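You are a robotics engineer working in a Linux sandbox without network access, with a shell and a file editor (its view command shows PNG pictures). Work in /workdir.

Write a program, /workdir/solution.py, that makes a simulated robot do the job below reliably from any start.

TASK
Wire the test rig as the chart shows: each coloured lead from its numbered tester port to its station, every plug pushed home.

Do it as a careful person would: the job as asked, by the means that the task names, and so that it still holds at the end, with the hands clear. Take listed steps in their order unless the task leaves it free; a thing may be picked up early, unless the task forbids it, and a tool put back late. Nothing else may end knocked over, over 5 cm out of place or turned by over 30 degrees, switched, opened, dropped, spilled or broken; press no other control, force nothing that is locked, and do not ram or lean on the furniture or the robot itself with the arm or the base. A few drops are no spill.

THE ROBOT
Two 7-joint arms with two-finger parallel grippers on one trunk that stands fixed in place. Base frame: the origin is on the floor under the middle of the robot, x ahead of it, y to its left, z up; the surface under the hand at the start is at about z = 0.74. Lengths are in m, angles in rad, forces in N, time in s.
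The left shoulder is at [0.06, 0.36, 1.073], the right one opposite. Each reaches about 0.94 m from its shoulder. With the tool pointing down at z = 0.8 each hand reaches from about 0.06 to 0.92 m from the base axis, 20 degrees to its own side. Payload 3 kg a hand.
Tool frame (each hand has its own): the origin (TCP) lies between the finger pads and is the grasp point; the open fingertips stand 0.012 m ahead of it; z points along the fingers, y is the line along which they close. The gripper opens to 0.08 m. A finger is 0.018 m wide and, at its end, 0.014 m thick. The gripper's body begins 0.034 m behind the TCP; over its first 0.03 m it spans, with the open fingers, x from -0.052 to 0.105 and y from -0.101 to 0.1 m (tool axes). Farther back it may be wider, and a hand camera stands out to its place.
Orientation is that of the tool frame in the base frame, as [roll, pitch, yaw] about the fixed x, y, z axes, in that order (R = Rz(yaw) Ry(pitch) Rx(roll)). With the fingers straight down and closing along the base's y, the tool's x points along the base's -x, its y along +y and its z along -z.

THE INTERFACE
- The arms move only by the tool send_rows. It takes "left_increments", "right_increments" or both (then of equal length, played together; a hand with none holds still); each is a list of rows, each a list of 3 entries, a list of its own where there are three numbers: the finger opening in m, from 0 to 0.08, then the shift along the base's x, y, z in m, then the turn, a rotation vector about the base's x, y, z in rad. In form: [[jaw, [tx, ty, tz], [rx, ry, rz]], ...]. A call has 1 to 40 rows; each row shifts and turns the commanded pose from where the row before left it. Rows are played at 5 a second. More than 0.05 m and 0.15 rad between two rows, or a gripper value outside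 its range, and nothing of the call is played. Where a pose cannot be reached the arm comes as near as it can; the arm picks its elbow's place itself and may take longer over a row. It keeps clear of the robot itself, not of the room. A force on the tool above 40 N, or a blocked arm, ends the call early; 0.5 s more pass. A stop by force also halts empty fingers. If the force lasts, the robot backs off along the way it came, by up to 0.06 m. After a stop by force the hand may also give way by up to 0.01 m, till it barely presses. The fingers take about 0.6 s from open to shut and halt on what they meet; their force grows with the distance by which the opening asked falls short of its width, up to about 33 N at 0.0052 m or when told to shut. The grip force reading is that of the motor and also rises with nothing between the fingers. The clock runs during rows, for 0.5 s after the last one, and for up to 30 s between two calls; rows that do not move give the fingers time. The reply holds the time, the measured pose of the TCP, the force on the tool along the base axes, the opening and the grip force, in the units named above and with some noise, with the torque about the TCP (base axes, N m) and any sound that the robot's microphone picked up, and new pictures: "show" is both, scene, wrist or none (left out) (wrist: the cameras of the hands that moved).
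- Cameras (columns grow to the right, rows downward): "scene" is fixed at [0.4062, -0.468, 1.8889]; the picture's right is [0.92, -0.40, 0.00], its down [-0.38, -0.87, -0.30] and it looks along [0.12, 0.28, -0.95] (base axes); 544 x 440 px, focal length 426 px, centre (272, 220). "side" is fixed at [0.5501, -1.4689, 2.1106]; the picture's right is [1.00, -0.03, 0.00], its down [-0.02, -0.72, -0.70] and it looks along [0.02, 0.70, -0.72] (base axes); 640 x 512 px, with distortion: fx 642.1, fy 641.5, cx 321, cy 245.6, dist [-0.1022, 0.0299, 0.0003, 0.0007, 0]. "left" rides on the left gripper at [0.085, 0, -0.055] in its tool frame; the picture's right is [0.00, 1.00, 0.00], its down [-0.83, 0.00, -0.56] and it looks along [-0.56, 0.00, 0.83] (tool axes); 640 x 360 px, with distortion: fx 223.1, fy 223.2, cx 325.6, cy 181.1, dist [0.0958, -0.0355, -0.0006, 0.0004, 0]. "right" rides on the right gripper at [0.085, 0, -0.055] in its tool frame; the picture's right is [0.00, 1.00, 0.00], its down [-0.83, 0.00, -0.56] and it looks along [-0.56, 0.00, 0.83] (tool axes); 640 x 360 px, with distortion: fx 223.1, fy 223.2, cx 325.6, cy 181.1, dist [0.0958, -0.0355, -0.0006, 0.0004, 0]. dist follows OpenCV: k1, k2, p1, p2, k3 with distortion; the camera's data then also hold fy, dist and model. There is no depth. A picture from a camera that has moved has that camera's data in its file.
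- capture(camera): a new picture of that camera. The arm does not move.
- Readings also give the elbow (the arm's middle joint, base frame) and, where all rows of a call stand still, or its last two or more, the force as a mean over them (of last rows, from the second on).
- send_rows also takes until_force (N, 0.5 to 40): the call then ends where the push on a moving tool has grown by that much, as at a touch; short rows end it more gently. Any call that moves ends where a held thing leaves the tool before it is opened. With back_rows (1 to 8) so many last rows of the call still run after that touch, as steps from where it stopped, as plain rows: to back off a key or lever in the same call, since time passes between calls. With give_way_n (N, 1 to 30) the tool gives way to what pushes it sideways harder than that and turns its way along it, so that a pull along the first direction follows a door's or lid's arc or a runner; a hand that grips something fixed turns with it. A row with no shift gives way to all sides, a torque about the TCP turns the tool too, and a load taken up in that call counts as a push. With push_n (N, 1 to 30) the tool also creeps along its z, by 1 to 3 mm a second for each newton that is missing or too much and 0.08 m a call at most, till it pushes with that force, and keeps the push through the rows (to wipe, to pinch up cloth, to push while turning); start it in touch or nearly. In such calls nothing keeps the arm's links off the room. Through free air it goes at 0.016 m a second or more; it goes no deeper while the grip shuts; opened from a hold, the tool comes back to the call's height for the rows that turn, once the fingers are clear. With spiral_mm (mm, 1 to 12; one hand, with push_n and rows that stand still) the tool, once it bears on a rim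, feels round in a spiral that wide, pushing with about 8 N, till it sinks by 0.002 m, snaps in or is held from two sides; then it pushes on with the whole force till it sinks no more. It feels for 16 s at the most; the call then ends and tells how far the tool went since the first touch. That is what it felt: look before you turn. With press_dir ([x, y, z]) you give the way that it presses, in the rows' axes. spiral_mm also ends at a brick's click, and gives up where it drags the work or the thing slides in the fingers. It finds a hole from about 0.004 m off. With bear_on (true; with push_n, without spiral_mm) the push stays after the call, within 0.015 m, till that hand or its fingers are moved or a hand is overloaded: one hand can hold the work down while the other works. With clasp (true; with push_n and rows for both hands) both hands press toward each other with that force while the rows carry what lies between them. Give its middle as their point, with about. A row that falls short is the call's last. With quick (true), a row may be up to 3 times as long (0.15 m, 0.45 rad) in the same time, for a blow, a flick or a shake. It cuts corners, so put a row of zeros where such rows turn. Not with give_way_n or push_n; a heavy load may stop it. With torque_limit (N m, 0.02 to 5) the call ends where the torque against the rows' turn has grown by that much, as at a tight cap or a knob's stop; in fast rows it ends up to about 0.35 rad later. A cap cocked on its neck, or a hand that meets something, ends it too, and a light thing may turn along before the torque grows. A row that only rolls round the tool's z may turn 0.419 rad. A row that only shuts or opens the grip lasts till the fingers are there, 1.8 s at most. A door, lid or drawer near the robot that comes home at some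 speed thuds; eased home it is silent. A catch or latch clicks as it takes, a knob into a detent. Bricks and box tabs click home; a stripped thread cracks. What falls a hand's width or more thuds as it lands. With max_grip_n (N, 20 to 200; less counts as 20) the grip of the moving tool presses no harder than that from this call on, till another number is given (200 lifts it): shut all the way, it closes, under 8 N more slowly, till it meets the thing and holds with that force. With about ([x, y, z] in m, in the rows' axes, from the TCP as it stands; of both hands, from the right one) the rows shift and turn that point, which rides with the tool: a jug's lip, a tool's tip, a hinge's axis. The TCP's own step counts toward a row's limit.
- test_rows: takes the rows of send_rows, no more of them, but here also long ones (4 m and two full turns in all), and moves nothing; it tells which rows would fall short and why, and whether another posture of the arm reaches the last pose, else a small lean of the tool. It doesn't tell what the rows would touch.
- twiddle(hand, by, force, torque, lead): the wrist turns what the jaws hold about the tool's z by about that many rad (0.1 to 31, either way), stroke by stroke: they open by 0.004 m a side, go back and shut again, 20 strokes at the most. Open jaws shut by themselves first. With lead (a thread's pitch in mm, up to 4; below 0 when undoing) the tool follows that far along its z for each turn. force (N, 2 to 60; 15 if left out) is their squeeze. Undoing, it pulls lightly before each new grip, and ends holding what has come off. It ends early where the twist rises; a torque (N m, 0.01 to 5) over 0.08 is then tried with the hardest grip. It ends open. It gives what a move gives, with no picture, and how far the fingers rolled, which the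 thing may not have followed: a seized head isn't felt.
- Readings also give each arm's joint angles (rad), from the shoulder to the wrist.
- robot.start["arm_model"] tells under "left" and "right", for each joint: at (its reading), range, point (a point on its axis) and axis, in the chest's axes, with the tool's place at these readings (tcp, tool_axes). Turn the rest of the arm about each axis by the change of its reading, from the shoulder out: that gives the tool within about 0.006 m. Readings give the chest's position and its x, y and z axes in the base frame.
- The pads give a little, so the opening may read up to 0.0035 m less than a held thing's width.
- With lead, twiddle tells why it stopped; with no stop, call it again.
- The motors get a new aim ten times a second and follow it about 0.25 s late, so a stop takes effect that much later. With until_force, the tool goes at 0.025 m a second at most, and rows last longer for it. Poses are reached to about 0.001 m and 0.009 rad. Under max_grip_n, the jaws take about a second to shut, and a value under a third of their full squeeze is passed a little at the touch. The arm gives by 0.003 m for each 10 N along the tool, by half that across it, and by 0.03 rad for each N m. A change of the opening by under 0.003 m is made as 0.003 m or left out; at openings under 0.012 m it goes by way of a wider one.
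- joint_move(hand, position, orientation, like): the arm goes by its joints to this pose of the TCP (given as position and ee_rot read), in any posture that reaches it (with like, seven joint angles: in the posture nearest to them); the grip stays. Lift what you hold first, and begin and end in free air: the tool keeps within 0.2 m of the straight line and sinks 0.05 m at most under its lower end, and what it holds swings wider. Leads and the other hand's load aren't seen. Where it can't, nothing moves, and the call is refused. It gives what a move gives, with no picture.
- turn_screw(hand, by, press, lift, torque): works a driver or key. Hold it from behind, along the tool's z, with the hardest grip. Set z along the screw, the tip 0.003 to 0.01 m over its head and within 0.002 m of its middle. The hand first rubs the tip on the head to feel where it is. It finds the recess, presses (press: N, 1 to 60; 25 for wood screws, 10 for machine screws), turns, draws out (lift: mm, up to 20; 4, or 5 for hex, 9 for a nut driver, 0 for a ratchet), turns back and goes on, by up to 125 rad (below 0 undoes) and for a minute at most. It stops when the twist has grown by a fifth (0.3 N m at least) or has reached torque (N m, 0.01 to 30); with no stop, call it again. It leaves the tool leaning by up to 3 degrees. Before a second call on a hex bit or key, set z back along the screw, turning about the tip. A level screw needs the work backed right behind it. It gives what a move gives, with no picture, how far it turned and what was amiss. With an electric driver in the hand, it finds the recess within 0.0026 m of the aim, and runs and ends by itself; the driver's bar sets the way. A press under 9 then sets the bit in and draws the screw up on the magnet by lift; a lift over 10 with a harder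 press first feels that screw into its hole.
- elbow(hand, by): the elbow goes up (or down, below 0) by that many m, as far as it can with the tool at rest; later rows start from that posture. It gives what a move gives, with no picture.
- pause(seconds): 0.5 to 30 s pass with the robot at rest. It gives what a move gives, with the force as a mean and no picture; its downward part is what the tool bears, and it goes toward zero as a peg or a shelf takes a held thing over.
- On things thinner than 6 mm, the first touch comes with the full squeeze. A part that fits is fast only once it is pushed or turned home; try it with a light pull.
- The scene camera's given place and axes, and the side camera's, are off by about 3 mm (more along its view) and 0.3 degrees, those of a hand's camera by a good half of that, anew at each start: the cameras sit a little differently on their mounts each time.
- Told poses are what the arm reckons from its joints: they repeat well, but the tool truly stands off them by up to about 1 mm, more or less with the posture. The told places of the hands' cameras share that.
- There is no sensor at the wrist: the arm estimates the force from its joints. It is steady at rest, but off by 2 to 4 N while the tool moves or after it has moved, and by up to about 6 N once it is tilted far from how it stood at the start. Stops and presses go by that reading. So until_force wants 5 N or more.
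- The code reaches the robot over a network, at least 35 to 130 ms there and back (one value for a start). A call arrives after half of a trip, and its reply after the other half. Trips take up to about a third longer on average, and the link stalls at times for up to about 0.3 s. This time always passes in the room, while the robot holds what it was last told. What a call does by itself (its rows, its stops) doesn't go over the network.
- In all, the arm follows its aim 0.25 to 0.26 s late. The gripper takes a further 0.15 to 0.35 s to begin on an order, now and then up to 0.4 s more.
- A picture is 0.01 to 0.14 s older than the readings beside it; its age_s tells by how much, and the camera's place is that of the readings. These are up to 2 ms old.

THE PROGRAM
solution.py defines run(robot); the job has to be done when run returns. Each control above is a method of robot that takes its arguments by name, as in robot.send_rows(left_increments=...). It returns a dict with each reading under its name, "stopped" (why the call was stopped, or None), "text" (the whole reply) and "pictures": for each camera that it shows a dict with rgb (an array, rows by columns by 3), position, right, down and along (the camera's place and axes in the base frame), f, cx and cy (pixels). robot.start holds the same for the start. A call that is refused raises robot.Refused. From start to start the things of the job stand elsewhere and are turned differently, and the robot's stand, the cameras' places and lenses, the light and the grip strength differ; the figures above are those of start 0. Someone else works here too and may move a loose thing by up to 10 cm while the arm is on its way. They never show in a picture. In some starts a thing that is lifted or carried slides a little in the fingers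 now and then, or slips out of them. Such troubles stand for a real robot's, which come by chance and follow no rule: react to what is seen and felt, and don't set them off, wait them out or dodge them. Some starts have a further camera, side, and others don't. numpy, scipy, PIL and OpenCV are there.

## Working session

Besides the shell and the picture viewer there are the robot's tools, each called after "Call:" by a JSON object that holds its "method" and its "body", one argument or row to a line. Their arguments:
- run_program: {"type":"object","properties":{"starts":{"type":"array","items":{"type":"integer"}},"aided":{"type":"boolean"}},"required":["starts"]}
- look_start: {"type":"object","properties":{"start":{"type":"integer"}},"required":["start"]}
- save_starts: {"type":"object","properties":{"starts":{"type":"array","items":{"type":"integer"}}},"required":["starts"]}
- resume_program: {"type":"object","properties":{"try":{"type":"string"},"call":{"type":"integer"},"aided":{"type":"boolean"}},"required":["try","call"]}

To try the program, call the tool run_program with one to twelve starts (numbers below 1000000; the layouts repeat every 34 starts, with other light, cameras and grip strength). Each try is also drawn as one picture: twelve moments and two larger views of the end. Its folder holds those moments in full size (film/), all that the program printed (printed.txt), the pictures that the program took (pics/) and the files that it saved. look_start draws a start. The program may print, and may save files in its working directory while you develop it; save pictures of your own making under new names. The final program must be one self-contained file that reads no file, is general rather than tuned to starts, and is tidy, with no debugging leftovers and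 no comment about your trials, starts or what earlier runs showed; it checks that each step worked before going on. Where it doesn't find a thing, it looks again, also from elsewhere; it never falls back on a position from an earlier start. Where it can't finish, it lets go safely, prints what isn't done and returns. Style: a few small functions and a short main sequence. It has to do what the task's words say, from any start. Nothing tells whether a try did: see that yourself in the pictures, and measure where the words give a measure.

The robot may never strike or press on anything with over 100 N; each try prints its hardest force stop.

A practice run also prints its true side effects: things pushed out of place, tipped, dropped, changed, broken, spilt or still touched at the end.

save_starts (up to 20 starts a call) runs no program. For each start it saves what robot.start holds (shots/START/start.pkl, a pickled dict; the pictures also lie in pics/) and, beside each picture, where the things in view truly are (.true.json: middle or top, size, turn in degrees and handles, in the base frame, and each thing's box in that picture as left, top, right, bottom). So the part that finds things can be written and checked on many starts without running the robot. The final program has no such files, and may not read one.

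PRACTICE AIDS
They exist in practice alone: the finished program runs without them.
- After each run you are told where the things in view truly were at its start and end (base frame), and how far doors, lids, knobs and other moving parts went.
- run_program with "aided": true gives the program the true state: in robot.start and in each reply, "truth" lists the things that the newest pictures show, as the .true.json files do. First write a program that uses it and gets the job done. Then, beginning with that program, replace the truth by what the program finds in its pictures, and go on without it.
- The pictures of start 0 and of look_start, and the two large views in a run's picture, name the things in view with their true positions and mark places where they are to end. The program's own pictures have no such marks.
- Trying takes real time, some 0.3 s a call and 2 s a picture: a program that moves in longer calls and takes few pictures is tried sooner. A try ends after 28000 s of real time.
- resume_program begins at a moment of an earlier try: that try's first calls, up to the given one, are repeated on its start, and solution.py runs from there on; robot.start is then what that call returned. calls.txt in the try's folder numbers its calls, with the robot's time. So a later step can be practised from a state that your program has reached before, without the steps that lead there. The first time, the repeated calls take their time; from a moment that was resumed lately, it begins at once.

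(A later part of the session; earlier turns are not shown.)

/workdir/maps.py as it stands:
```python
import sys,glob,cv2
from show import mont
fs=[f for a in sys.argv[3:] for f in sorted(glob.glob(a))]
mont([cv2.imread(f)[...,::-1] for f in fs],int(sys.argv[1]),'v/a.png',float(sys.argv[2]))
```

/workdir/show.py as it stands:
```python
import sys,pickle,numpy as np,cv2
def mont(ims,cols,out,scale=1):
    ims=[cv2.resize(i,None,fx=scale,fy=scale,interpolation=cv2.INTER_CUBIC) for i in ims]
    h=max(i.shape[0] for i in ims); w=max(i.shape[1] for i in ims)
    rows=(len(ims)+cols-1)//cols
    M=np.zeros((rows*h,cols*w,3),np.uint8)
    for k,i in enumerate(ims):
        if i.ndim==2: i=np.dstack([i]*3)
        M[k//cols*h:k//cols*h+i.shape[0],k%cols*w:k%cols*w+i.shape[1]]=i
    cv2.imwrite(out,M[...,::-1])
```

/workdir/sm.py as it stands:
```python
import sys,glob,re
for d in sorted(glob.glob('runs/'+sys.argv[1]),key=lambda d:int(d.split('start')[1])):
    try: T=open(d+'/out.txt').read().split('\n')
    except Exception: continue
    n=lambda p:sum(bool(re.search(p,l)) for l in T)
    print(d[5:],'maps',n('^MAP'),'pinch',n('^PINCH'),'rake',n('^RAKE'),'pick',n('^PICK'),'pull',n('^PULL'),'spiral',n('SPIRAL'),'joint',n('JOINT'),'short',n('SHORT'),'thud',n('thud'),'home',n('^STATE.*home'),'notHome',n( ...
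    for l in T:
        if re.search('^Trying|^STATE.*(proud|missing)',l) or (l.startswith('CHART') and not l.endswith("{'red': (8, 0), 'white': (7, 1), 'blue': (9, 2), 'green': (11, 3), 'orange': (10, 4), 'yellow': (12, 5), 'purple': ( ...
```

Call:
{"method": "run_program", "body": {
  "starts": [0,1,2,4,5,6,7,8]
}}

```text
start 0: the program ran to its end; ended at 1861 s after 1103 calls; force stops 0; side effects: none; picture: runs/016_start0/film.png
truly, at the start (base frame, m): red lead middle [0.471, -0.27, 0.743]; red plug middle [0.481, -0.078, 0.747], turned 3.0 degrees; red plug middle [0.46, -0.461, 0.747], turned 171.0 degrees; white lead middle [0.53, -0.406, 0.743]; white plug middle [0.56, -0.217, 0.747], turned -5.0 degrees; white plug middle [0.499, -0.596, 0.747], turned 162.0 degrees; blue lead middle [0.589, 0.14, 0.743]; blue plug middle [0.586, 0.332, 0.747], turned 8.0 degrees; blue plug middle [0.591, -0.052, 0.747], turned 169.0 degrees; green lead middle [0.62, -0.454, 0.743]; green plug middle [0.626, -0.262, 0.747], turned 2.0 degrees; green plug middle [0.613, -0.645, 0.747], turned 170.0 degrees; orange lead middle [0.639, -0.35, 0.743]; orange plug middle [0.646, -0.159, 0.747], turned 1.0 degrees; orange plug middle [0.63, -0.542, 0.747], turned 170.0 degrees; yellow lead middle [0.502, 0.008, 0.743]
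truly, at the end (base frame, m): red lead middle [0.614, 0.056, 0.757]; red plug middle [0.709, -0.019, 0.78], turned 89.0 degrees; red plug middle [0.709, 0.12, 0.779], turned 124.0 degrees; white lead middle [0.632, 0.066, 0.757]; white plug middle [0.71, 0.19, 0.78], turned -8.0 degrees; white plug middle [0.709, -0.06, 0.779], turned -123.0 degrees; blue lead middle [0.615, -0.026, 0.755]; blue plug middle [0.71, 0.05, 0.779], turned 47.0 degrees; blue plug middle [0.71, -0.1, 0.78], turned -94.0 degrees; green lead middle [0.636, -0.273, 0.762]; green plug middle [0.71, -0.4, 0.78], turned -26.0 degrees; green plug middle [0.709, -0.14, 0.781], turned 83.0 degrees; orange lead middle [0.616, -0.265, 0.755]; orange plug middle [0.71, -0.18, 0.779], turned -86.0 degrees; orange plug middle [0.71, -0.33, 0.78], turned -101.0 degrees; yellow lead middle [0.634, -0.349, 0.76]
All leads are wired as the chart shows.

start 1: the program ran to its end; ended at 1583 s after 971 calls; force stops 0; side effects: none; picture: runs/016_start1/film.png
truly, at the start (base frame, m): red lead middle [0.527, -0.241, 0.743]; red plug middle [0.484, -0.055, 0.747], turned 19.0 degrees; red plug middle [0.57, -0.428, 0.747], turned -173.0 degrees; white lead middle [0.717, -0.203, 0.743]; white plug middle [0.706, -0.012, 0.747], turned 15.0 degrees; white plug middle [0.74, -0.394, 0.747], turned 174.0 degrees; blue lead middle [0.617, 0.15, 0.743]; blue plug middle [0.608, 0.341, 0.747], turned 9.0 degrees; blue plug middle [0.624, -0.042, 0.747], turned 170.0 degrees; green lead middle [0.646, -0.31, 0.743]; green plug middle [0.645, -0.119, 0.747], turned 4.0 degrees; green plug middle [0.646, -0.502, 0.747], turned 172.0 degrees; orange lead middle [0.729, -0.388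, 0.744]; orange plug middle [0.724, -0.196, 0.747], turned 3.0 degrees; orange plug middle [0.741, -0.58, 0.747], turned 177.0 degrees; yellow lead middle [0.518, 0.124, 0.743]
truly, at the end (base frame, m): red lead middle [0.664, 0.104, 0.757]; red plug middle [0.76, 0.03, 0.779], turned 79.0 degrees; red plug middle [0.76, 0.17, 0.779], turned -179.0 degrees; white lead middle [0.685, 0.117, 0.757]; white plug middle [0.759, -0.01, 0.779], turned 83.0 degrees; white plug middle [0.76, 0.24, 0.78], turned -4.0 degrees; blue lead middle [0.665, 0.03, 0.755]; blue plug middle [0.76, 0.1, 0.779], turned 45.0 degrees; blue plug middle [0.76, -0.05, 0.779], turned -97.0 degrees; green lead middle [0.684, -0.221, 0.764]; green plug middle [0.76, -0.09, 0.78], turned -89.0 degrees; green plug middle [0.76, -0.35, 0.78], turned 118.0 degrees; orange lead middle [0.665, -0.204, 0.756]; orange plug middle [0.76, -0.13, 0.78], turned -89.0 degrees; orange plug middle [0.76, -0.28, 0.78], turned -75.0 degrees; yellow lead middle [0.682, -0.296, 0.757]
All leads are wired as the chart shows.

start 2: the program ran to its end; ended at 1620 s after 979 calls; force stops 0; side effects: none; picture: runs/016_start2/film.png
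truly, at the start (base frame, m): red lead middle [0.533, -0.266, 0.743]; red plug middle [0.496, -0.078, 0.747], turned 17.0 degrees; red plug middle [0.569, -0.455, 0.747], turned -175.0 degrees; white lead middle [0.612, -0.351, 0.743]; white plug middle [0.604, -0.159, 0.747], turned 6.0 degrees; white plug middle [0.619, -0.543, 0.747], turned 174.0 degrees; blue lead middle [0.632, 0.233, 0.743]; blue plug middle [0.637, 0.424, 0.747], turned 5.0 degrees; blue plug middle [0.625, 0.041, 0.747], turned 166.0 degrees; green lead middle [0.692, -0.326, 0.743]; green plug middle [0.648, -0.139, 0.747], turned 7.0 degrees; green plug middle [0.737, -0.512, 0.747], turned -159.0 degrees; orange lead middle [0.704, -0.301, 0.748]; orange plug middle [0.702, -0.11, 0.747], turned -180.0 degrees; orange plug middle [0.707, -0.492, 0.747], turned -3.0 degrees; yellow lead middle [0.537, 0.169, 0.744]
truly, at the end (base frame, m): red lead middle [0.664, 0.153, 0.756]; red plug middle [0.76, 0.22, 0.78], turned -63.0 degrees; red plug middle [0.759, 0.08, 0.779], turned -128.0 degrees; white lead middle [0.682, 0.165, 0.759]; white plug middle [0.76, 0.29, 0.78], turned 158.0 degrees; white plug middle [0.759, 0.04, 0.781], turned -65.0 degrees; blue lead middle [0.665, 0.08, 0.756]; blue plug middle [0.76, 0.0, 0.78], turned 87.0 degrees; blue plug middle [0.76, 0.15, 0.78], turned 137.0 degrees; green lead middle [0.687, -0.172, 0.757]; green plug middle [0.76, -0.04, 0.78], turned -90.0 degrees; green plug middle [0.76, -0.3, 0.78], turned -102.0 degrees; orange lead middle [0.665, -0.155, 0.759]; orange plug middle [0.76, -0.23, 0.78], turned -89.0 degrees; orange plug middle [0.76, -0.08, 0.78], turned -93.0 degrees; yellow lead middle [0.681, -0.246, 0.762]
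All leads are wired as the chart shows.

start 4: the program ran to its end; ended at 2116 s after 1261 calls; force stops 0; side effects: none; picture: runs/016_start4/film.png
truly, at the start (base frame, m): red lead middle [0.476, -0.18, 0.743]; red plug middle [0.493, 0.011, 0.747], turned 0.0 degrees; red plug middle [0.457, -0.371, 0.747], turned 169.0 degrees; white lead middle [0.711, -0.338, 0.743]; white plug middle [0.727, -0.146, 0.747], turned -1.0 degrees; white plug middle [0.694, -0.529, 0.747], turned 167.0 degrees; blue lead middle [0.555, 0.174, 0.743]; blue plug middle [0.488, 0.354, 0.747], turned -158.0 degrees; blue plug middle [0.61, -0.009, 0.747], turned -158.0 degrees; green lead middle [0.662, -0.206, 0.743]; green plug middle [0.655, -0.014, 0.747], turned 6.0 degrees; green plug middle [0.667, -0.397, 0.747], turned 173.0 degrees; orange lead middle [0.741, -0.273, 0.743]; orange plug middle [0.733, -0.081, 0.747], turned 6.0 degrees; orange plug middle [0.748, -0.464, 0.747], turned 175.0 degrees; yellow lead middle [0.566, 0.27, 0.743]
truly, at the end (base frame, m): red lead middle [0.664, 0.201, 0.757]; red plug middle [0.76, 0.27, 0.78], turned 50.0 degrees; red plug middle [0.76, 0.13, 0.78], turned -94.0 degrees; white lead middle [0.682, 0.217, 0.759]; white plug middle [0.76, 0.34, 0.779], turned 37.0 degrees; white plug middle [0.76, 0.09, 0.78], turned -90.0 degrees; blue lead middle [0.665, 0.128, 0.757]; blue plug middle [0.76, 0.05, 0.78], turned 93.0 degrees; blue plug middle [0.76, 0.2, 0.78], turned 163.0 degrees; green lead middle [0.685, -0.122, 0.759]; green plug middle [0.76, 0.01, 0.78], turned -89.0 degrees; green plug middle [0.76, -0.25, 0.78], turned 171.0 degrees; orange lead middle [0.68, -0.082, 0.764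]; orange plug middle [0.76, -0.18, 0.78], turned 123.0 degrees; orange plug middle [0.759, -0.03, 0.781], turned -93.0 degrees; yellow lead middle [0.682, -0.196, 0.756]
All leads are wired as the chart shows.

start 5: the program ran to its end; ended at 4680 s after 2751 calls; force stops 0; side effects: none; picture: runs/016_start5/film.png
truly, at the start (base frame, m): red lead middle [0.425, -0.291, 0.743]; red plug middle [0.375, -0.106, 0.747], turned 21.0 degrees; red plug middle [0.475, -0.476, 0.747], turned -171.0 degrees; white lead middle [0.52, -0.357, 0.743]; white plug middle [0.484, -0.168, 0.747], turned 15.0 degrees; white plug middle [0.554, -0.545, 0.747], turned -178.0 degrees; blue lead middle [0.636, 0.231, 0.743]; blue plug middle [0.694, 0.414, 0.747], turned -11.0 degrees; blue plug middle [0.577, 0.049, 0.747], turned 150.0 degrees; green lead middle [0.571, -0.349, 0.743]; green plug middle [0.533, -0.161, 0.747], turned 15.0 degrees; green plug middle [0.606, -0.538, 0.747], turned -177.0 degrees; orange lead middle [0.676, -0.398, 0.743]; orange plug middle [0.647, -0.209, 0.747], turned 12.0 degrees; orange plug middle [0.704, -0.588, 0.747], turned -179.0 degrees; yellow lead middle [0.425, 0.035, 0.743]
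truly, at the end (base frame, m): red lead middle [0.614, 0.103, 0.757]; red plug middle [0.71, 0.03, 0.78], turned 86.0 degrees; red plug middle [0.709, 0.17, 0.781], turned 16.0 degrees; white lead middle [0.631, 0.116, 0.762]; white plug middle [0.71, 0.24, 0.78], turned 55.0 degrees; white plug middle [0.71, -0.01, 0.78], turned -97.0 degrees; blue lead middle [0.617, 0.01, 0.756]; blue plug middle [0.71, 0.1, 0.78], turned -110.0 degrees; blue plug middle [0.71, -0.05, 0.779], turned -98.0 degrees; green lead middle [0.637, -0.222, 0.76]; green plug middle [0.71, -0.35, 0.78], turned 55.0 degrees; green plug middle [0.71, -0.09, 0.78], turned 93.0 degrees; orange lead middle [0.634, -0.182, 0.762]; orange plug middle [0.71, -0.28, 0.78], turned 93.0 degrees; orange plug middle [0.709, -0.13, 0.779], turned -90.0 degrees; yellow lead middle [0.585, -0.402, 0.777]
Not done: the leads yellow

start 6: the program ran to its end; ended at 2113 s after 1328 calls; force stops 0; side effects: none; picture: runs/016_start6/film.png
truly, at the start (base frame, m): red lead middle [0.617, -0.469, 0.743]; red plug middle [0.625, -0.277, 0.747], turned 9.0 degrees; red plug middle [0.633, -0.661, 0.747], turned 173.0 degrees; white lead middle [0.621, -0.421, 0.746]; white plug middle [0.676, -0.237, 0.747], turned -13.0 degrees; white plug middle [0.584, -0.609, 0.747], turned 165.0 degrees; blue lead middle [0.526, 0.151, 0.743]; blue plug middle [0.47, 0.335, 0.747], turned 13.0 degrees; blue plug middle [0.58, -0.033, 0.747], turned -162.0 degrees; green lead middle [0.657, -0.253, 0.743]; green plug middle [0.693, -0.065, 0.747], turned -8.0 degrees; green plug middle [0.619, -0.441, 0.747], turned -7.0 degrees; orange lead middle [0.66, -0.328, 0.744]; orange plug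 middle [0.674, -0.136, 0.747], turned -172.0 degrees; orange plug middle [0.661, -0.519, 0.747], turned 177.0 degrees; yellow lead middle [0.518, 0.111, 0.744]
truly, at the end (base frame, m): red lead middle [0.615, 0.089, 0.755]; red plug middle [0.71, 0.17, 0.78], turned -29.0 degrees; red plug middle [0.71, 0.03, 0.78], turned -100.0 degrees; white lead middle [0.631, 0.115, 0.761]; white plug middle [0.71, 0.24, 0.78], turned 86.0 degrees; white plug middle [0.71, -0.01, 0.78], turned 92.0 degrees; blue lead middle [0.631, 0.037, 0.764]; blue plug middle [0.709, -0.05, 0.781], turned 97.0 degrees; blue plug middle [0.71, 0.1, 0.78], turned -90.0 degrees; green lead middle [0.645, -0.227, 0.765]; green plug middle [0.71, -0.35, 0.78], turned 90.0 degrees; green plug middle [0.71, -0.09, 0.78], turned -95.0 degrees; orange lead middle [0.616, -0.216, 0.756]; orange plug middle [0.709, -0.28, 0.78], turned 58.0 degrees; orange plug middle [0.71, -0.13, 0.78], turned 91.0 degrees; yellow lead middle [0.632, -0.296, 0.758]
All leads are wired as the chart shows.

start 7: the program ran to its end; ended at 2920 s after 1681 calls; force stops 0; side effects: none; picture: runs/016_start7/film.png
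truly, at the start (base frame, m): red lead middle [0.393, -0.17, 0.743]; red plug middle [0.421, 0.02, 0.747], turned -3.0 degrees; red plug middle [0.365, -0.36, 0.747], turned 166.0 degrees; white lead middle [0.633, -0.385, 0.745]; white plug middle [0.687, -0.202, 0.747], turned 157.0 degrees; white plug middle [0.592, -0.571, 0.747], turned -15.0 degrees; blue lead middle [0.7, 0.296, 0.743]; blue plug middle [0.735, 0.484, 0.747], turned -6.0 degrees; blue plug middle [0.669, 0.106, 0.747], turned 21.0 degrees; green lead middle [0.629, -0.223, 0.746]; green plug middle [0.579, -0.04, 0.747], turned 17.0 degrees; green plug middle [0.681, -0.406, 0.747], turned -152.0 degrees; orange lead middle [0.637, -0.315, 0.745]; orange plug middle [0.641, -0.126, 0.747], turned -180.0 degrees; orange plug middle [0.639, -0.506, 0.747], turned 0.0 degrees; yellow lead middle [0.519, 0.13, 0.743]
truly, at the end (base frame, m): red lead middle [0.615, 0.153, 0.757]; red plug middle [0.71, 0.08, 0.78], turned 88.0 degrees; red plug middle [0.71, 0.22, 0.781], turned 0.0 degrees; white lead middle [0.63, 0.168, 0.761]; white plug middle [0.71, 0.29, 0.779], turned -42.0 degrees; white plug middle [0.709, 0.04, 0.779], turned -100.0 degrees; blue lead middle [0.614, 0.076, 0.757]; blue plug middle [0.71, 0.15, 0.78], turned -83.0 degrees; blue plug middle [0.71, 0.0, 0.78], turned -96.0 degrees; green lead middle [0.643, -0.17, 0.764]; green plug middle [0.71, -0.3, 0.78], turned -91.0 degrees; green plug middle [0.71, -0.04, 0.78], turned -92.0 degrees; orange lead middle [0.619, -0.161, 0.762]; orange plug middle [0.71, -0.08, 0.78], turned 90.0 degrees; orange plug middle [0.709, -0.23, 0.78], turned 90.0 degrees; yellow lead middle [0.632, -0.242, 0.766]
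All leads are wired as the chart shows.

start 8: the program ran to its end; ended at 1538 s after 954 calls; force stops 0; side effects: none; picture: runs/016_start8/film.png
truly, at the start (base frame, m): red lead middle [0.487, -0.289, 0.744]; red plug middle [0.456, -0.1, 0.747], turned 10.0 degrees; red plug middle [0.52, -0.477, 0.747], turned -170.0 degrees; white lead middle [0.491, -0.295, 0.743]; white plug middle [0.52, -0.105, 0.747], turned 144.0 degrees; white plug middle [0.459, -0.484, 0.747], turned 149.0 degrees; blue lead middle [0.652, 0.256, 0.743]; blue plug middle [0.644, 0.447, 0.747], turned 9.0 degrees; blue plug middle [0.659, 0.064, 0.747], turned 170.0 degrees; green lead middle [0.643, -0.248, 0.743]; green plug middle [0.687, -0.062, 0.747], turned -10.0 degrees; green plug middle [0.598, -0.434, 0.747], turned 162.0 degrees; orange lead middle [0.64, -0.279, 0.744]; orange plug middle [0.587, -0.095, 0.747], turned 18.0 degrees; orange plug middle [0.69, -0.464, 0.747], turned -166.0 degrees; yellow lead middle [0.485, 0.183, 0.743]
truly, at the end (base frame, m): red lead middle [0.615, 0.103, 0.755]; red plug middle [0.71, 0.03, 0.78], turned 85.0 degrees; red plug middle [0.71, 0.17, 0.78], turned 151.0 degrees; white lead middle [0.633, 0.117, 0.759]; white plug middle [0.709, -0.01, 0.779], turned 81.0 degrees; white plug middle [0.71, 0.24, 0.78], turned 110.0 degrees; blue lead middle [0.616, 0.03, 0.757]; blue plug middle [0.71, -0.05, 0.78], turned 93.0 degrees; blue plug middle [0.71, 0.1, 0.78], turned 161.0 degrees; green lead middle [0.635, -0.221, 0.763]; green plug middle [0.71, -0.09, 0.78], turned -87.0 degrees; green plug middle [0.709, -0.35, 0.781], turned -48.0 degrees; orange lead middle [0.616, -0.199, 0.755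]; orange plug middle [0.71, -0.13, 0.78], turned -87.0 degrees; orange plug middle [0.709, -0.28, 0.779], turned 163.0 degrees; yellow lead middle [0.632, -0.296, 0.758]
All leads are wired as the chart shows.
```

```bash
cd /workdir; python sm.py '016_*'; grep -E "^(PICK|PINCH|RAKE|PULL|Trying|   !!)" runs/016_start5/out.txt | cut -c1-120 | tail -75 | head -45
```

```text
016_start0 maps 25 pinch 7 rake 1 pick 17 pull 0 spiral 5 joint 2 short 2 thud 0 home 14 notHome 0 | All leads are wired as the chart shows. real 873.
      Trying anew: the arm fell short
      Trying anew: the arm fell short
      Trying anew: the plug did not go home
016_start1 maps 22 pinch 6 rake 2 pick 14 pull 0 spiral 0 joint 4 short 0 thud 0 home 14 notHome 0 | All leads are wired as the chart shows. real 706.
016_start2 maps 21 pinch 6 rake 1 pick 14 pull 0 spiral 2 joint 0 short 0 thud 0 home 14 notHome 0 | All leads are wired as the chart shows. real 738.
016_start4 maps 28 pinch 6 rake 2 pick 19 pull 1 spiral 5 joint 6 short 2 thud 0 home 14 notHome 0 | All leads are wired as the chart shows. real 992.
      Trying anew: the plug did not go home
      Trying anew: the plug did not go home
      Trying anew: the plug did not go home
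      Trying anew: the plug did not go home
016_start5 maps 80 pinch 18 rake 1 pick 53 pull 8 spiral 7 joint 9 short 5 thud 2 home 0 notHome 0 | Not done: the leads yellow real 2506
      Trying anew: the plug did not go home
      Trying anew: the plug did not go home
      Trying anew: the plug did not go home
      Trying anew: the plug is not where it was seen
      Trying anew: the plug is not where it was seen
      Trying anew: the plug is not where it was seen
      Trying anew: the plug is not where it was seen
      Trying anew: the plug is not where it was seen
      Trying anew: the lead is not where it was seen
      Trying anew: something lies under the fingers
      Trying anew: the plug did not go home
      Trying anew: the plug is not where it was seen
      Trying anew: the plug is not where it was seen
      Trying anew: the plug is not where it was seen
      Trying anew: the plug is not where it was seen
      Trying anew: the plug is not where it was seen
      Trying anew: the plug is not where it was seen
      Trying anew: the plug is not where it was seen
      Trying anew: the plug is not where it was seen
      Trying anew: the plug is not where it was seen
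      Trying anew: the plug is not where it was seen
      Trying anew: the plug is not where it was seen
      Trying anew: the fingers did not close on the lead alone
      Trying anew: the plug did not go home
      Trying anew: the plug is not where it was seen
      Trying anew: the plug is not where it was seen
      Trying anew: the plug is not where it was seen
      Trying anew: the plug is not where it was seen
      Trying anew: the plug is not where it was seen
      Trying anew: the plug is not where it was seen
      Trying anew: the lead is not where it was seen
      Trying anew: the plug did not go home
      Trying anew: the plug is not where it was seen
      Trying anew: the plug is not where it was seen
      Trying anew: the plug is not where it was seen
      Trying anew: the plug did not go home
016_start6 maps 31 pinch 8 rake 2 pick 19 pull 2 spiral 2 joint 5 short 0 thud 0 home 14 notHome 0 | All leads are wired as the chart shows. real 1036
      Trying anew: the plug did not go home
      Trying anew: the plug is not where it was seen
      Trying anew: the plug did not go home
016_start7 maps 41 pinch 7 rake 1 pick 31 pull 2 spiral 7 joint 9 short 9 thud 0 home 14 notHome 0 | All leads are wired as the chart shows. real 1345
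      Trying anew: the plug did not go home
      Trying anew: the plug did not go home
      Trying anew: the plug did not go home
      Trying anew: the plug did not go home
      Trying anew: the plug is not where it was seen
      Trying anew: the plug did not go home
      Trying anew: the plug did not go home
      Trying anew: something lies under the fingers
      Trying anew: the plug is not where it was seen
      Trying anew: something lies under the fingers
      Trying anew: the plug is not where it was seen
      Trying anew: something lies under the fingers
      Trying anew: the plug is not where it was seen
      Trying anew: something lies under the fingers
      Trying anew: the plug is not where it was seen
016_start8 maps 20 pinch 6 rake 0 pick 14 pull 0 spiral 0 joint 2 short 0 thud 0 home 14 notHome 0 | All leads are wired as the chart shows. real 731.
PICK right yellow [ 0.371 -0.53   0.007] -0.79
Trying anew: the plug is not where it was seen
PICK right yellow [ 0.327 -0.427  0.007] 2.22
Trying anew: the plug is not where it was seen
PICK right yellow [ 0.371 -0.53   0.007] -0.79
Trying anew: the plug is not where it was seen
PINCH right yellow [ 0.305 -0.456  0.014] 2.46 0.018
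PICK right yellow [ 0.336 -0.264  0.007] -2.88
Trying anew: the plug is not where it was seen
PICK right yellow [ 0.37  -0.305  0.007] -1.31
Trying anew: the plug is not where it was seen
PICK right yellow [ 0.336 -0.264  0.007] -2.88
Trying anew: the plug is not where it was seen
PICK right yellow [ 0.371 -0.305  0.007] -1.31
Trying anew: the plug is not where it was seen
PINCH right yellow [ 0.301 -0.258  0.014] 3.49 0.018
   !! 2769.2 stopped in row 9 (right hand): the force on the tool changed by as much as was asked; the commanded pose no
PICK right yellow [ 0.334 -0.437  0.007] -2.62
Trying anew: the plug is not where it was seen
PICK right yellow [ 0.373 -0.255  0.007] 2.49
PULL right 12
   !! 2958.2  pop
PICK right yellow [ 0.318 -0.321  0.007] -2.75
PULL right 12
   !! 3103.1  pop
PICK right yellow [ 0.302 -0.135  0.007] 2.36
Trying anew: the plug is not where it was seen
PICK right yellow [ 0.304 -0.134  0.007] 2.36
Trying anew: the plug is not where it was seen
PINCH right yellow [ 0.282 -0.167  0.014] 1.55 0.018
Trying anew: the fingers did not close on the lead alone
PINCH right yellow [ 0.285 -0.181  0.014] 1.32 0.018
PICK right yellow [ 0.32  -0.36   0.007] 1.96
Trying anew: the plug did not go home
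   !! 3412.1 stopped in row 6 (right hand): the force on the tool changed by as much as was asked; the commanded pose no
PICK right yellow [ 0.201 -0.184  0.007] 0.39
PULL right 12
   !! 3531.1  pop
PICK right yellow [ 0.337 -0.368  0.007] -2.23
PULL right 12
   !! 3667.5  pop
PICK right yellow [ 0.329 -0.284  0.007] -2.23
PICK right yellow [ 0.148 -0.242  0.007] 0.78
Trying anew: the plug is not where it was seen
PICK right yellow [ 0.148 -0.242  0.007] 0.78
```

```bash
cd /workdir; for s in 0 4 5 6 7 2; do echo == $s; grep -E "^(PICK| fit| hold| socket| PUSH|Trying)" runs/016_start$s/out.txt | python -c "
import sys
blk=[]
def out(b):
    if any('PUSH False' in l for l in b):
        print(b[0][5:45],'|',[l for l in b if l.startswith(' fit')][-1][4:],'|',*[l[1:] for l in b if l.startswith((' hold',' socket'))])
        for l in b:
            if 'PUSH' in l: print('    ',l[6:150])
for l in sys.stdin:
    l=l.rstrip()
    if l.startswith('PICK'): out(blk); blk=[]
    blk.append(l)
out(blk)"; done; python maps.py 3 0.6 'runs/016_start5/map[2-6][048].png'
```

```text
== 0
left blue [0.322 0.003 0.007] -1.96 |  0.94 [0.5 1.  1.8] 0.0 z 0.7466 | hold [-4.1  0.  14.7] w 0.0124 grip 33.0 socket 2 [0. 0. 0.]
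     False -12.1:0 -10.5:-1 -10.0:3 -9.0:5 -8.2:8 -6.8:9 -6.3:13 -6.2:16 -5.9:18 -5.9:21 -5.7:23 | yz [-0.6 -1.3] Fyz [-7.5 -2.2] w 0.0128
     True -4.8:7 -4.7:10 -4.5:13 -1.6:7* -0.6:9 -0.5:12 -0.4:14 | yz [1.  0.9] Fyz [-4.1 -1.9] w 0.0128
left white [0.324 0.136 0.007] -2.09 |  0.95 [0.5 0.9 1.8] 0.0 z 0.7466 | hold [-5.  0. 14.] w 0.0124 grip 32.6 socket 1 [0. 0. 0.]
     False -11.8:-0 -10.0:1 -9.8:3 -8.7:6 -7.5:8 -6.9:10 -6.0:13 -5.7:16 -5.5:20 -5.5:22 -5.2:25 | yz [ 0.2 -0.5] Fyz [-4.5 -1.6] w 0.0124
     True -5.1:7 -5.0:10 -5.0:13 -4.8:16 -2.8:14 -1.0:16* | yz [0.9 0.3] Fyz [-2.9  0.2] w 0.0124
left red [0.343 0.099 0.007] -1.7 |  0.92 [0.2 1.  1.6] 0.0 z 0.7464 | hold [-4.1  0.  13.8] w 0.0128 grip 32.9 socket 8 [0. 0. 0.]
     False -12.0:-0 -10.0:-1 -9.5:0 -8.1:3 -7.6:4 -6.2:7 -5.7:9 -5.1:12 -4.8:17 -4.5:19 -4.3:23 -3.9:25 | yz [ 0.1 -0.9] Fyz [-5.1 -3.2] w 0.0128
     True -4.5:6 -4.4:12 -4.1:15 -0.5:9* -0.2:12 -0.1:16 | yz [1.  0.8] Fyz [-2.2 -2.9] w 0.0128
left red [0.272 0.018 0.007] -1.83 |  0.94 [0.3 1.  1.7] 0.0 z 0.7465 | hold [-5.   0.  13.8] w 0.0128 grip 33.0 socket 0 [0. 0. 0.]
     False -11.7:-1 -10.6:-1 -10.1:3 -10.1:9 -10.1:13 -10.2:16 | yz [-0.8 -0.8] Fyz [-3.2 -2.5] w 0.0128
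     False -5.2:7 -5.2:11 -5.0:14 -4.6:17 -4.2:22 -4.1:25 | yz [-0.3 -1.4] Fyz [-5.3 -3.1] w 0.0128
left red [0.274 0.018 0.007] -1.96 |  0.93 [0.4 0.9 1.7] -0.01 z 0.7465 | hold [-4.3 -0.  13.7] w 0.0128 grip 32.5 socket 0 [0. 0. 0.]
     False -11.1:-0 -10.4:0 -9.7:3 -9.4:5 -9.4:9 -9.3:15 | yz [-0.6  0.6] Fyz [-4.4 -4.9] w 0.0128
     True -4.5:10 -3.9:12 -0.7:9* -0.3:13 -0.2:17 | yz [ 1.7 -0.4] Fyz [-1.9  0.3] w 0.0128
== 4
right orange [ 0.267 -0.135  0.007] 1.7 |  0.95 [ 0.  -0.8  1.3] 0.01 z 0.7463 | hold [-5.3  0.  14.2] w 0.013 grip 39.7 socket 10 [ 0.  -0.3  0.2]
     False -11.9:-0 -10.6:0 -10.0:3 -9.6:4 -8.3:5 -7.4:7 -7.0:11 -6.6:15 -6.2:18 -5.5:21 -5.1:25 | yz [ 0.4 -2.2] Fyz [ 1.8 -1.3] w 0.0126
     False -5.0:11 -4.9:14 -4.4:20 -4.3:22 -3.9:26 | yz [-0.8 -3. ] Fyz [-6.3 -6. ] w 0.0126
right orange [ 0.227 -0.193  0.007] 0.92 |  0.9 [-0.3 -0.5  0.7] -0.01 z 0.7457 | hold [-4.1 -0.  14.5] w 0.013 grip 39.7 socket 10 [ 0.  -0.2  0.2]
     False -11.9:0 -10.8:1 -9.2:1 -8.6:4 -8.2:6 -8.1:12 -8.1:14 | yz [0.5 0.5] Fyz [ 2.1 -4.2] w 0.013
     False -4.3:16 -3.9:21 -3.7:24 | yz [0.7 8.2] Fyz [-0.8 -2.7] w 0.013
left blue [ 0.212 -0.102  0.007] -1.96 |  0.94 [0.5 1.1 1.9] 0.0 z 0.747 | hold [-4.6 -0.  14.1] w 0.0126 grip 39.8 socket 2 [0. 0. 0.]
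     False -11.5:-0 -9.9:-0 -9.4:2 -9.4:6 -9.4:11 -9.4:15 | yz [-0.6  0.1] Fyz [-3.  -4.1] w 0.0126
     False -3.7:18 -3.8:21 -3.7:23 | yz [-1.6  4.1] Fyz [-16.6  -3.8] w 0.013
left white [0.271 0.082 0.007] -1.83 |  0.95 [0.3 1.1 1.8] 0.0 z 0.7469 | hold [-4.7 -0.  14.6] w 0.0126 grip 39.7 socket 1 [0. 0. 0.]
     False -11.9:-0 -10.0:-1 -9.7:2 -9.7:5 -7.0:6 -6.3:6 -5.9:8 -5.5:11 -5.1:15 -4.7:17 -4.4:21 -3.9:23 | yz [ 0.3 -2.7] Fyz [-3.7  0.1] w 0.0122
     False -1.5:7 -1.4:12 -1.3:17 -1.3:20 -1.1:23 | yz [0.4 7.1] Fyz [-2.4 -1.8] w 0.0126
right orange [0.225 0.052 0.007] 2.88 |  0.93 [ 2.  -0.4  3.4] -0.01 z 0.7484 | hold [-4.7  0.  14.4] w 0.0126 grip 39.3 socket 4 [0. 0. 0.]
     False -11.3:0 -10.3:0 -9.3:1 -7.9:5 -7.4:7 -7.2:11 -7.1:15 | yz [-0.3 -1.4] Fyz [ 1.  -0.1] w 0.0126
     True -3.4:13 -3.0:15 0.7:11* 0.7:13 0.7:20 | yz [0.5 4.3] Fyz [6.2 2.6] w 0.0126
== 5
right orange [ 0.241 -0.135  0.007] 1.7 |  0.93 [-0.  -0.7  1. ] 0.02 z 0.747 | hold [-4.7 -0.  14.4] w 0.0128 grip 28.4 socket 10 [0. 0. 0.]
     False -11.4:1 -10.2:2 -9.3:4 -8.1:6 -7.4:8 -6.3:10 -5.8:12 -5.2:14 -4.9:15 -4.7:18 -3.6:20 -3.1:23 | yz [ 0.1 -1.2] Fyz [-1.1  0.2] w 0.0128
     False -0.6:11 -0.5:17 -0.4:19 0.5:22 1.1:23 | yz [ 0.9 -6.3] Fyz [ 4.1 -4.6] w 0.0128
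right yellow [0.314 0.315 0.007] 1.57 |  0.94 [-0.  -0.9  1.3] 0.01 z 0.7473 | hold [-4.7 -0.  14.5] w 0.0128 grip 28.7 socket 12 [-0.  -0.5  1.1]
     False -10.9:0 -9.6:-0 -8.8:2 -8.4:3 -7.5:6 -6.2:8 -5.7:10 -5.1:12 -4.8:15 -3.6:18 -2.8:18 -2.7:20 -1.9:23 | yz [ 1.1 -2.8] Fyz [-1.9 -1.9] w 0.0
     False 0.4:10 0.6:13 1.3:16 1.4:19 2.1:21 4.0:21 5.4:21 | yz [ 0.3 -0.5] Fyz [-8.6 -2.6] w 0.0126
right yellow [ 0.239 -0.061  0.007] -1.3 |  0.92 [-0.1  0.5  0.7] 0.0 z 0.7467 | hold [-4.5 -0.  13.6] w 0.0129 grip 28.9 socket 12 [-0.  -0.7 -1.2]
     False -10.9:0 -9.7:1 -9.1:3 -8.0:4 -7.0:7 -6.3:5 -5.3:10 -5.0:12 -4.7:16 -4.5:19 -3.8:23 -3.5:25 | yz [ 0.7 -1.5] Fyz [-5.4 -2.8] w 0.0129
     False -3.9:5 -3.9:12 -3.8:14 -3.7:18 -3.4:23 -3.0:26 | yz [ 1.5 -1.3] Fyz [-1.9 -1.8] w 0.0129
right yellow [ 0.322 -0.231  0.007] 2.22 |  0.82 [ 0.6 -0.6  0.8] -0.01 z 0.7468 | hold [-5.4 -0.  13.6] w 0.0131 grip 29.1 socket 12 [-0.  -1.1  0.2]
     False -11.7:0 -10.4:-1 -9.0:2 -8.9:7 -8.9:12 -8.4:15 | yz [0.4 0.5] Fyz [-1.2 -0.7] w 0.0131
     False -2.8:7 -1.9:8 0.0:8 1.2:8 3.5:7 5.0:7 | yz [ 2.  -2.8] Fyz [ 0.4 -1.3] w 0.0133
right yellow [ 0.32  -0.36   0.007] 1.96 |  0.86 [ 0.8 -2.3  4.1] 0.02 z 0.7501 | hold [-4.9 -0.  13.9] w 0.0128 grip 28.8 socket 12 [ 0.   0.5 -0. ]
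     False -12.0:1 -10.7:0 -9.9:2 -9.6:6 -7.8:6 -7.6:11 -7.5:13 -7.0:16 -6.2:18 -4.7:18 -4.0:19 -2.8:20 -1.9:21 -1.4:24 | yz [ 0.  -2.6] Fyz [0.3 1.2
     False 0.4:15 0.6:18 1.5:19 2.6:19 3.8:18 4.5:20 | yz [ -0.8 -11.3] Fyz [-0.7  2.4] w 0.0128
right yellow [ 0.373 -0.263  0.007] 2.22 |  0.91 [ 1.1 -1.7  3.5] 0.02 z 0.7495 | hold [-4.3 -0.  14.4] w 0.0128 grip 28.7 socket 12 [0. 0. 0.]
     False -11.1:-0 -10.3:-0 -9.1:-1 -8.2:4 -6.9:6 -6.6:8 -5.9:12 -5.7:13 -5.5:18 -3.9:19 -2.1:19 -1.9:21 -0.1:21 0.9:22 2.0:23 3.7:23 | yz [ 0.3 -1.
     False 3.7:3 4.0:8 | yz [0.7 0.6] Fyz [-0. -1.] w 0.0128
right yellow [ 0.19  -0.255  0.007] 1.18 |  0.89 [-0.4 -0.3  0.5] 0.03 z 0.7465 | hold [-5.   0.  14.4] w 0.0132 grip 29.2 socket 5 [-0.  -0.   0.1]
     False -11.9:-0 -10.4:0 -9.2:-0 -7.7:1 -6.0:5 -5.6:9 -5.6:10 -5.5:18 -5.5:22 -5.7:27 | yz [0.7 1.9] Fyz [-1.4 -5.9] w 0.0131
     False -3.4:12 -3.2:17 -2.6:21 -1.1:23 | yz [1.  9.9] Fyz [ 0.4 -6.7] w 0.0133
== 6
right green [ 0.216 -0.14   0.007] 1.57 |  0.95 [-0.1 -0.5  0.8] 0.0 z 0.7466 | hold [-5.   0.  14.3] w 0.0129 grip 33.5 socket 11 [0. 0. 0.]
     False -11.4:1 -9.6:1 -8.5:2 -7.5:3 -6.3:6 -5.8:8 -4.9:8 -4.0:11 -3.7:13 -3.1:16 -2.9:21 -2.8:23 -2.4:26 | yz [ 0.8 -2.3] Fyz [-1.  -2.6] w 0.012
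     False -1.4:12 -1.2:17 -1.2:19 -1.1:21 -0.7:24 | yz [-0.1 -2.6] Fyz [-6.6 -6.1] w 0.0126
left blue [0.28  0.138 0.007] -1.57 |  0.95 [0.1 0.5 0.9] 0.01 z 0.7467 | hold [-5.3 -0.  13.5] w 0.0126 grip 33.7 socket 9 [0. 0. 0.]
     False -11.5:-1 -10.7:1 -9.5:4 -8.4:5 -7.6:7 -7.1:9 -6.3:12 -6.0:16 -5.9:19 -5.6:22 -5.1:25 | yz [ 0.1 -1.9] Fyz [-1.2 -3.1] w 0.0126
     False -3.5:10 -3.4:14 -3.5:18 -2.8:22 -2.4:25 | yz [-0.3 -3.7] Fyz [-4.  -3.4] w 0.0126
== 7
right green [ 0.278 -0.521  0.007] -1.7 |  0.88 [0.2 0.2 0.2] 0.0 z 0.7457 | hold [-4.3  0.  14.7] w 0.0132 grip 24.1 socket 11 [0. 0. 0.]
     False -11.9:-2 -10.1:-1 -9.7:2 -9.6:9 -9.6:14 | yz [0.3 0.2] Fyz [ 1. -3.] w 0.0132
     False -6.4:11 -5.9:17 -5.5:18 -4.2:19 -2.3:19 -0.4:16 1.9:15 2.1:18 4.3:16 | yz [ 0.2 11.9] Fyz [  4.  -13.8] w 0.0135
right orange [ 0.194 -0.248  0.007] -0.7 |  0.91 [-1.8  1.9  4.4] 0.01 z 0.7499 | hold [-4.4 -0.  14. ] w 0.0129 grip 23.8 socket 10 [ 0.  -0.9 -0. ]
     False -11.8:1 -10.6:2 -9.7:6 -9.0:6 -8.7:9 -8.5:15 | yz [ 0.4 -1.4] Fyz [ 0.9 -2.5] w 0.0129
     True -3.1:13 -2.7:17 -2.3:19 -1.0:21 3.1:14* 3.1:18 | yz [-0.8  4.9] Fyz [-9.5 -4.1] w 0.0129
right yellow [ 0.359 -0.524  0.007] -1.5 |  0.87 [0.2 0.5 0.5] 0.01 z 0.746 | hold [-4.  -0.  14.7] w 0.0132 grip 24.0 socket 12 [ 0.  -0.4 -0.4]
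     False -10.6:-0 -10.1:4 -10.1:8 -9.7:11 -8.3:11 -8.2:17 | yz [-0.4  2.5] Fyz [-1.4 -4.6] w 0.0132
     False -5.5:12 -5.0:14 -4.0:15 -3.1:17 -1.6:19 0.1:17 1.8:16 4.3:14 | yz [-0.8 14.6] Fyz [ -5. -14.] w 0.0135
right yellow [ 0.28  -0.102  0.007] 2.62 |  0.85 [ 1.5 -0.8  2.6] -0.08 z 0.748 | hold [-4.6 -0.  13.4] w 0.0132 grip 24.0 socket 5 [-0.   0.1 -0.2]
     False -11.6:-1 -9.9:-0 -9.6:2 -9.4:7 -9.1:12 -9.0:17 | yz [0.2 0.2] Fyz [ 1.  -0.5] w 0.0132
     False -5.9:8 -4.6:9 -1.9:7 -0.1:6 0.3:8 0.6:12 1.2:17 1.7:21 2.1:23 | yz [ 4.6 -3.9] Fyz [ 1.5 -2. ] w 0.0132
right yellow [ 0.265 -0.098  0.007] 3.01 |  0.71 [ 2.3 -0.3  3.4] 0.07 z 0.7489 | hold [-4.9  0.  13.9] w 0.0129 grip 24.1 socket 5 [0. 0. 0.]
     False -11.4:-0 -9.5:0 -9.0:3 -8.8:8 -8.5:12 -7.7:14 -7.1:16 | yz [0.5 2. ] Fyz [ 1.  -6.6] w 0.0132
     False -0.7:3 -0.7:6 0.1:13 0.3:14 0.9:21 1.3:25 | yz [-1.1 -2.4] Fyz [2.1 1.8] w 0.0132
right yellow [ 0.255 -0.173  0.007] 2.62 |  0.95 [ 0.5 -0.4  1. ] 0.01 z 0.7464 | hold [-4.7 -0.  14.6] w 0.0129 grip 24.0 socket 12 [ 0.  -0.3 -0.1]
     False -12.0:1 -10.8:1 -10.0:4 -9.9:10 -9.9:14 -6.5:9 -6.0:10 -5.5:15 -5.4:16 -4.5:22 -4.2:24 | yz [-0.6 -1.4] Fyz [-1.6 -4. ] w 0.0129
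     False -2.1:10 -1.3:14 -1.0:17 0.4:19 2.2:18 3.8:17 4.7:17 | yz [-1.8  4.5] Fyz [-2.6 -2.1] w 0.0129
right yellow [ 0.26  -0.195  0.007] 1.31 |  0.9 [-0.1 -0.6  0.9] 0.02 z 0.7463 | hold [-5.  -0.  14.3] w 0.0132 grip 24.0 socket 12 [ 0.  -0.5 -0.5]
     False -11.9:-0 -10.7:0 -9.1:2 -9.0:8 -9.0:12 -9.0:15 | yz [-0.1 -0.5] Fyz [-4.  -1.5] w 0.0132
     False -4.6:13 -4.0:15 -2.2:19 -0.7:18 0.7:18 2.5:15 4.5:15 | yz [ 0.7 17. ] Fyz [ -2.4 -14.7] w 0.0135
== 2
left white [ 0.361 -0.19   0.007] -1.57 |  0.95 [-0.   0.6  1.3] -0.01 z 0.7467 | hold [-4.  -0.  13.8] w 0.0127 grip 35.2 socket 7 [0. 0. 0.]
     False -11.5:0 -10.6:2 -9.3:4 -8.5:6 -7.9:8 -6.7:10 -6.2:12 -5.6:15 -5.3:18 -5.2:21 -4.9:24 | yz [ 0.1 -2. ] Fyz [-0. -3.] w 0.0127
     True -3.6:12 -2.8:15 0.6:10* 0.7:14 | yz [-0.9  2.2] Fyz [-2.3 -4.3] w 0.0127
left white [0.249 0.063 0.007] -1.7 |  0.95 [0.2 0.8 1.4] 0.0 z 0.7468 | hold [-5.  -0.  13.9] w 0.0126 grip 35.3 socket 1 [0. 0. 0.]
     False -11.8:0 -10.4:2 -9.2:4 -8.5:6 -7.0:9 -6.8:11 -6.6:13 -6.0:15 -5.4:17 -4.7:19 -4.2:22 -3.4:24 | yz [-0.1 -3.9] Fyz [-3.5  1.3] w 0.0125
     True -1.6:11 -1.3:14 0.9:15 2.4:15* | yz [-0.8  4.3] Fyz [-2.8  4.7] w 0.0129
```

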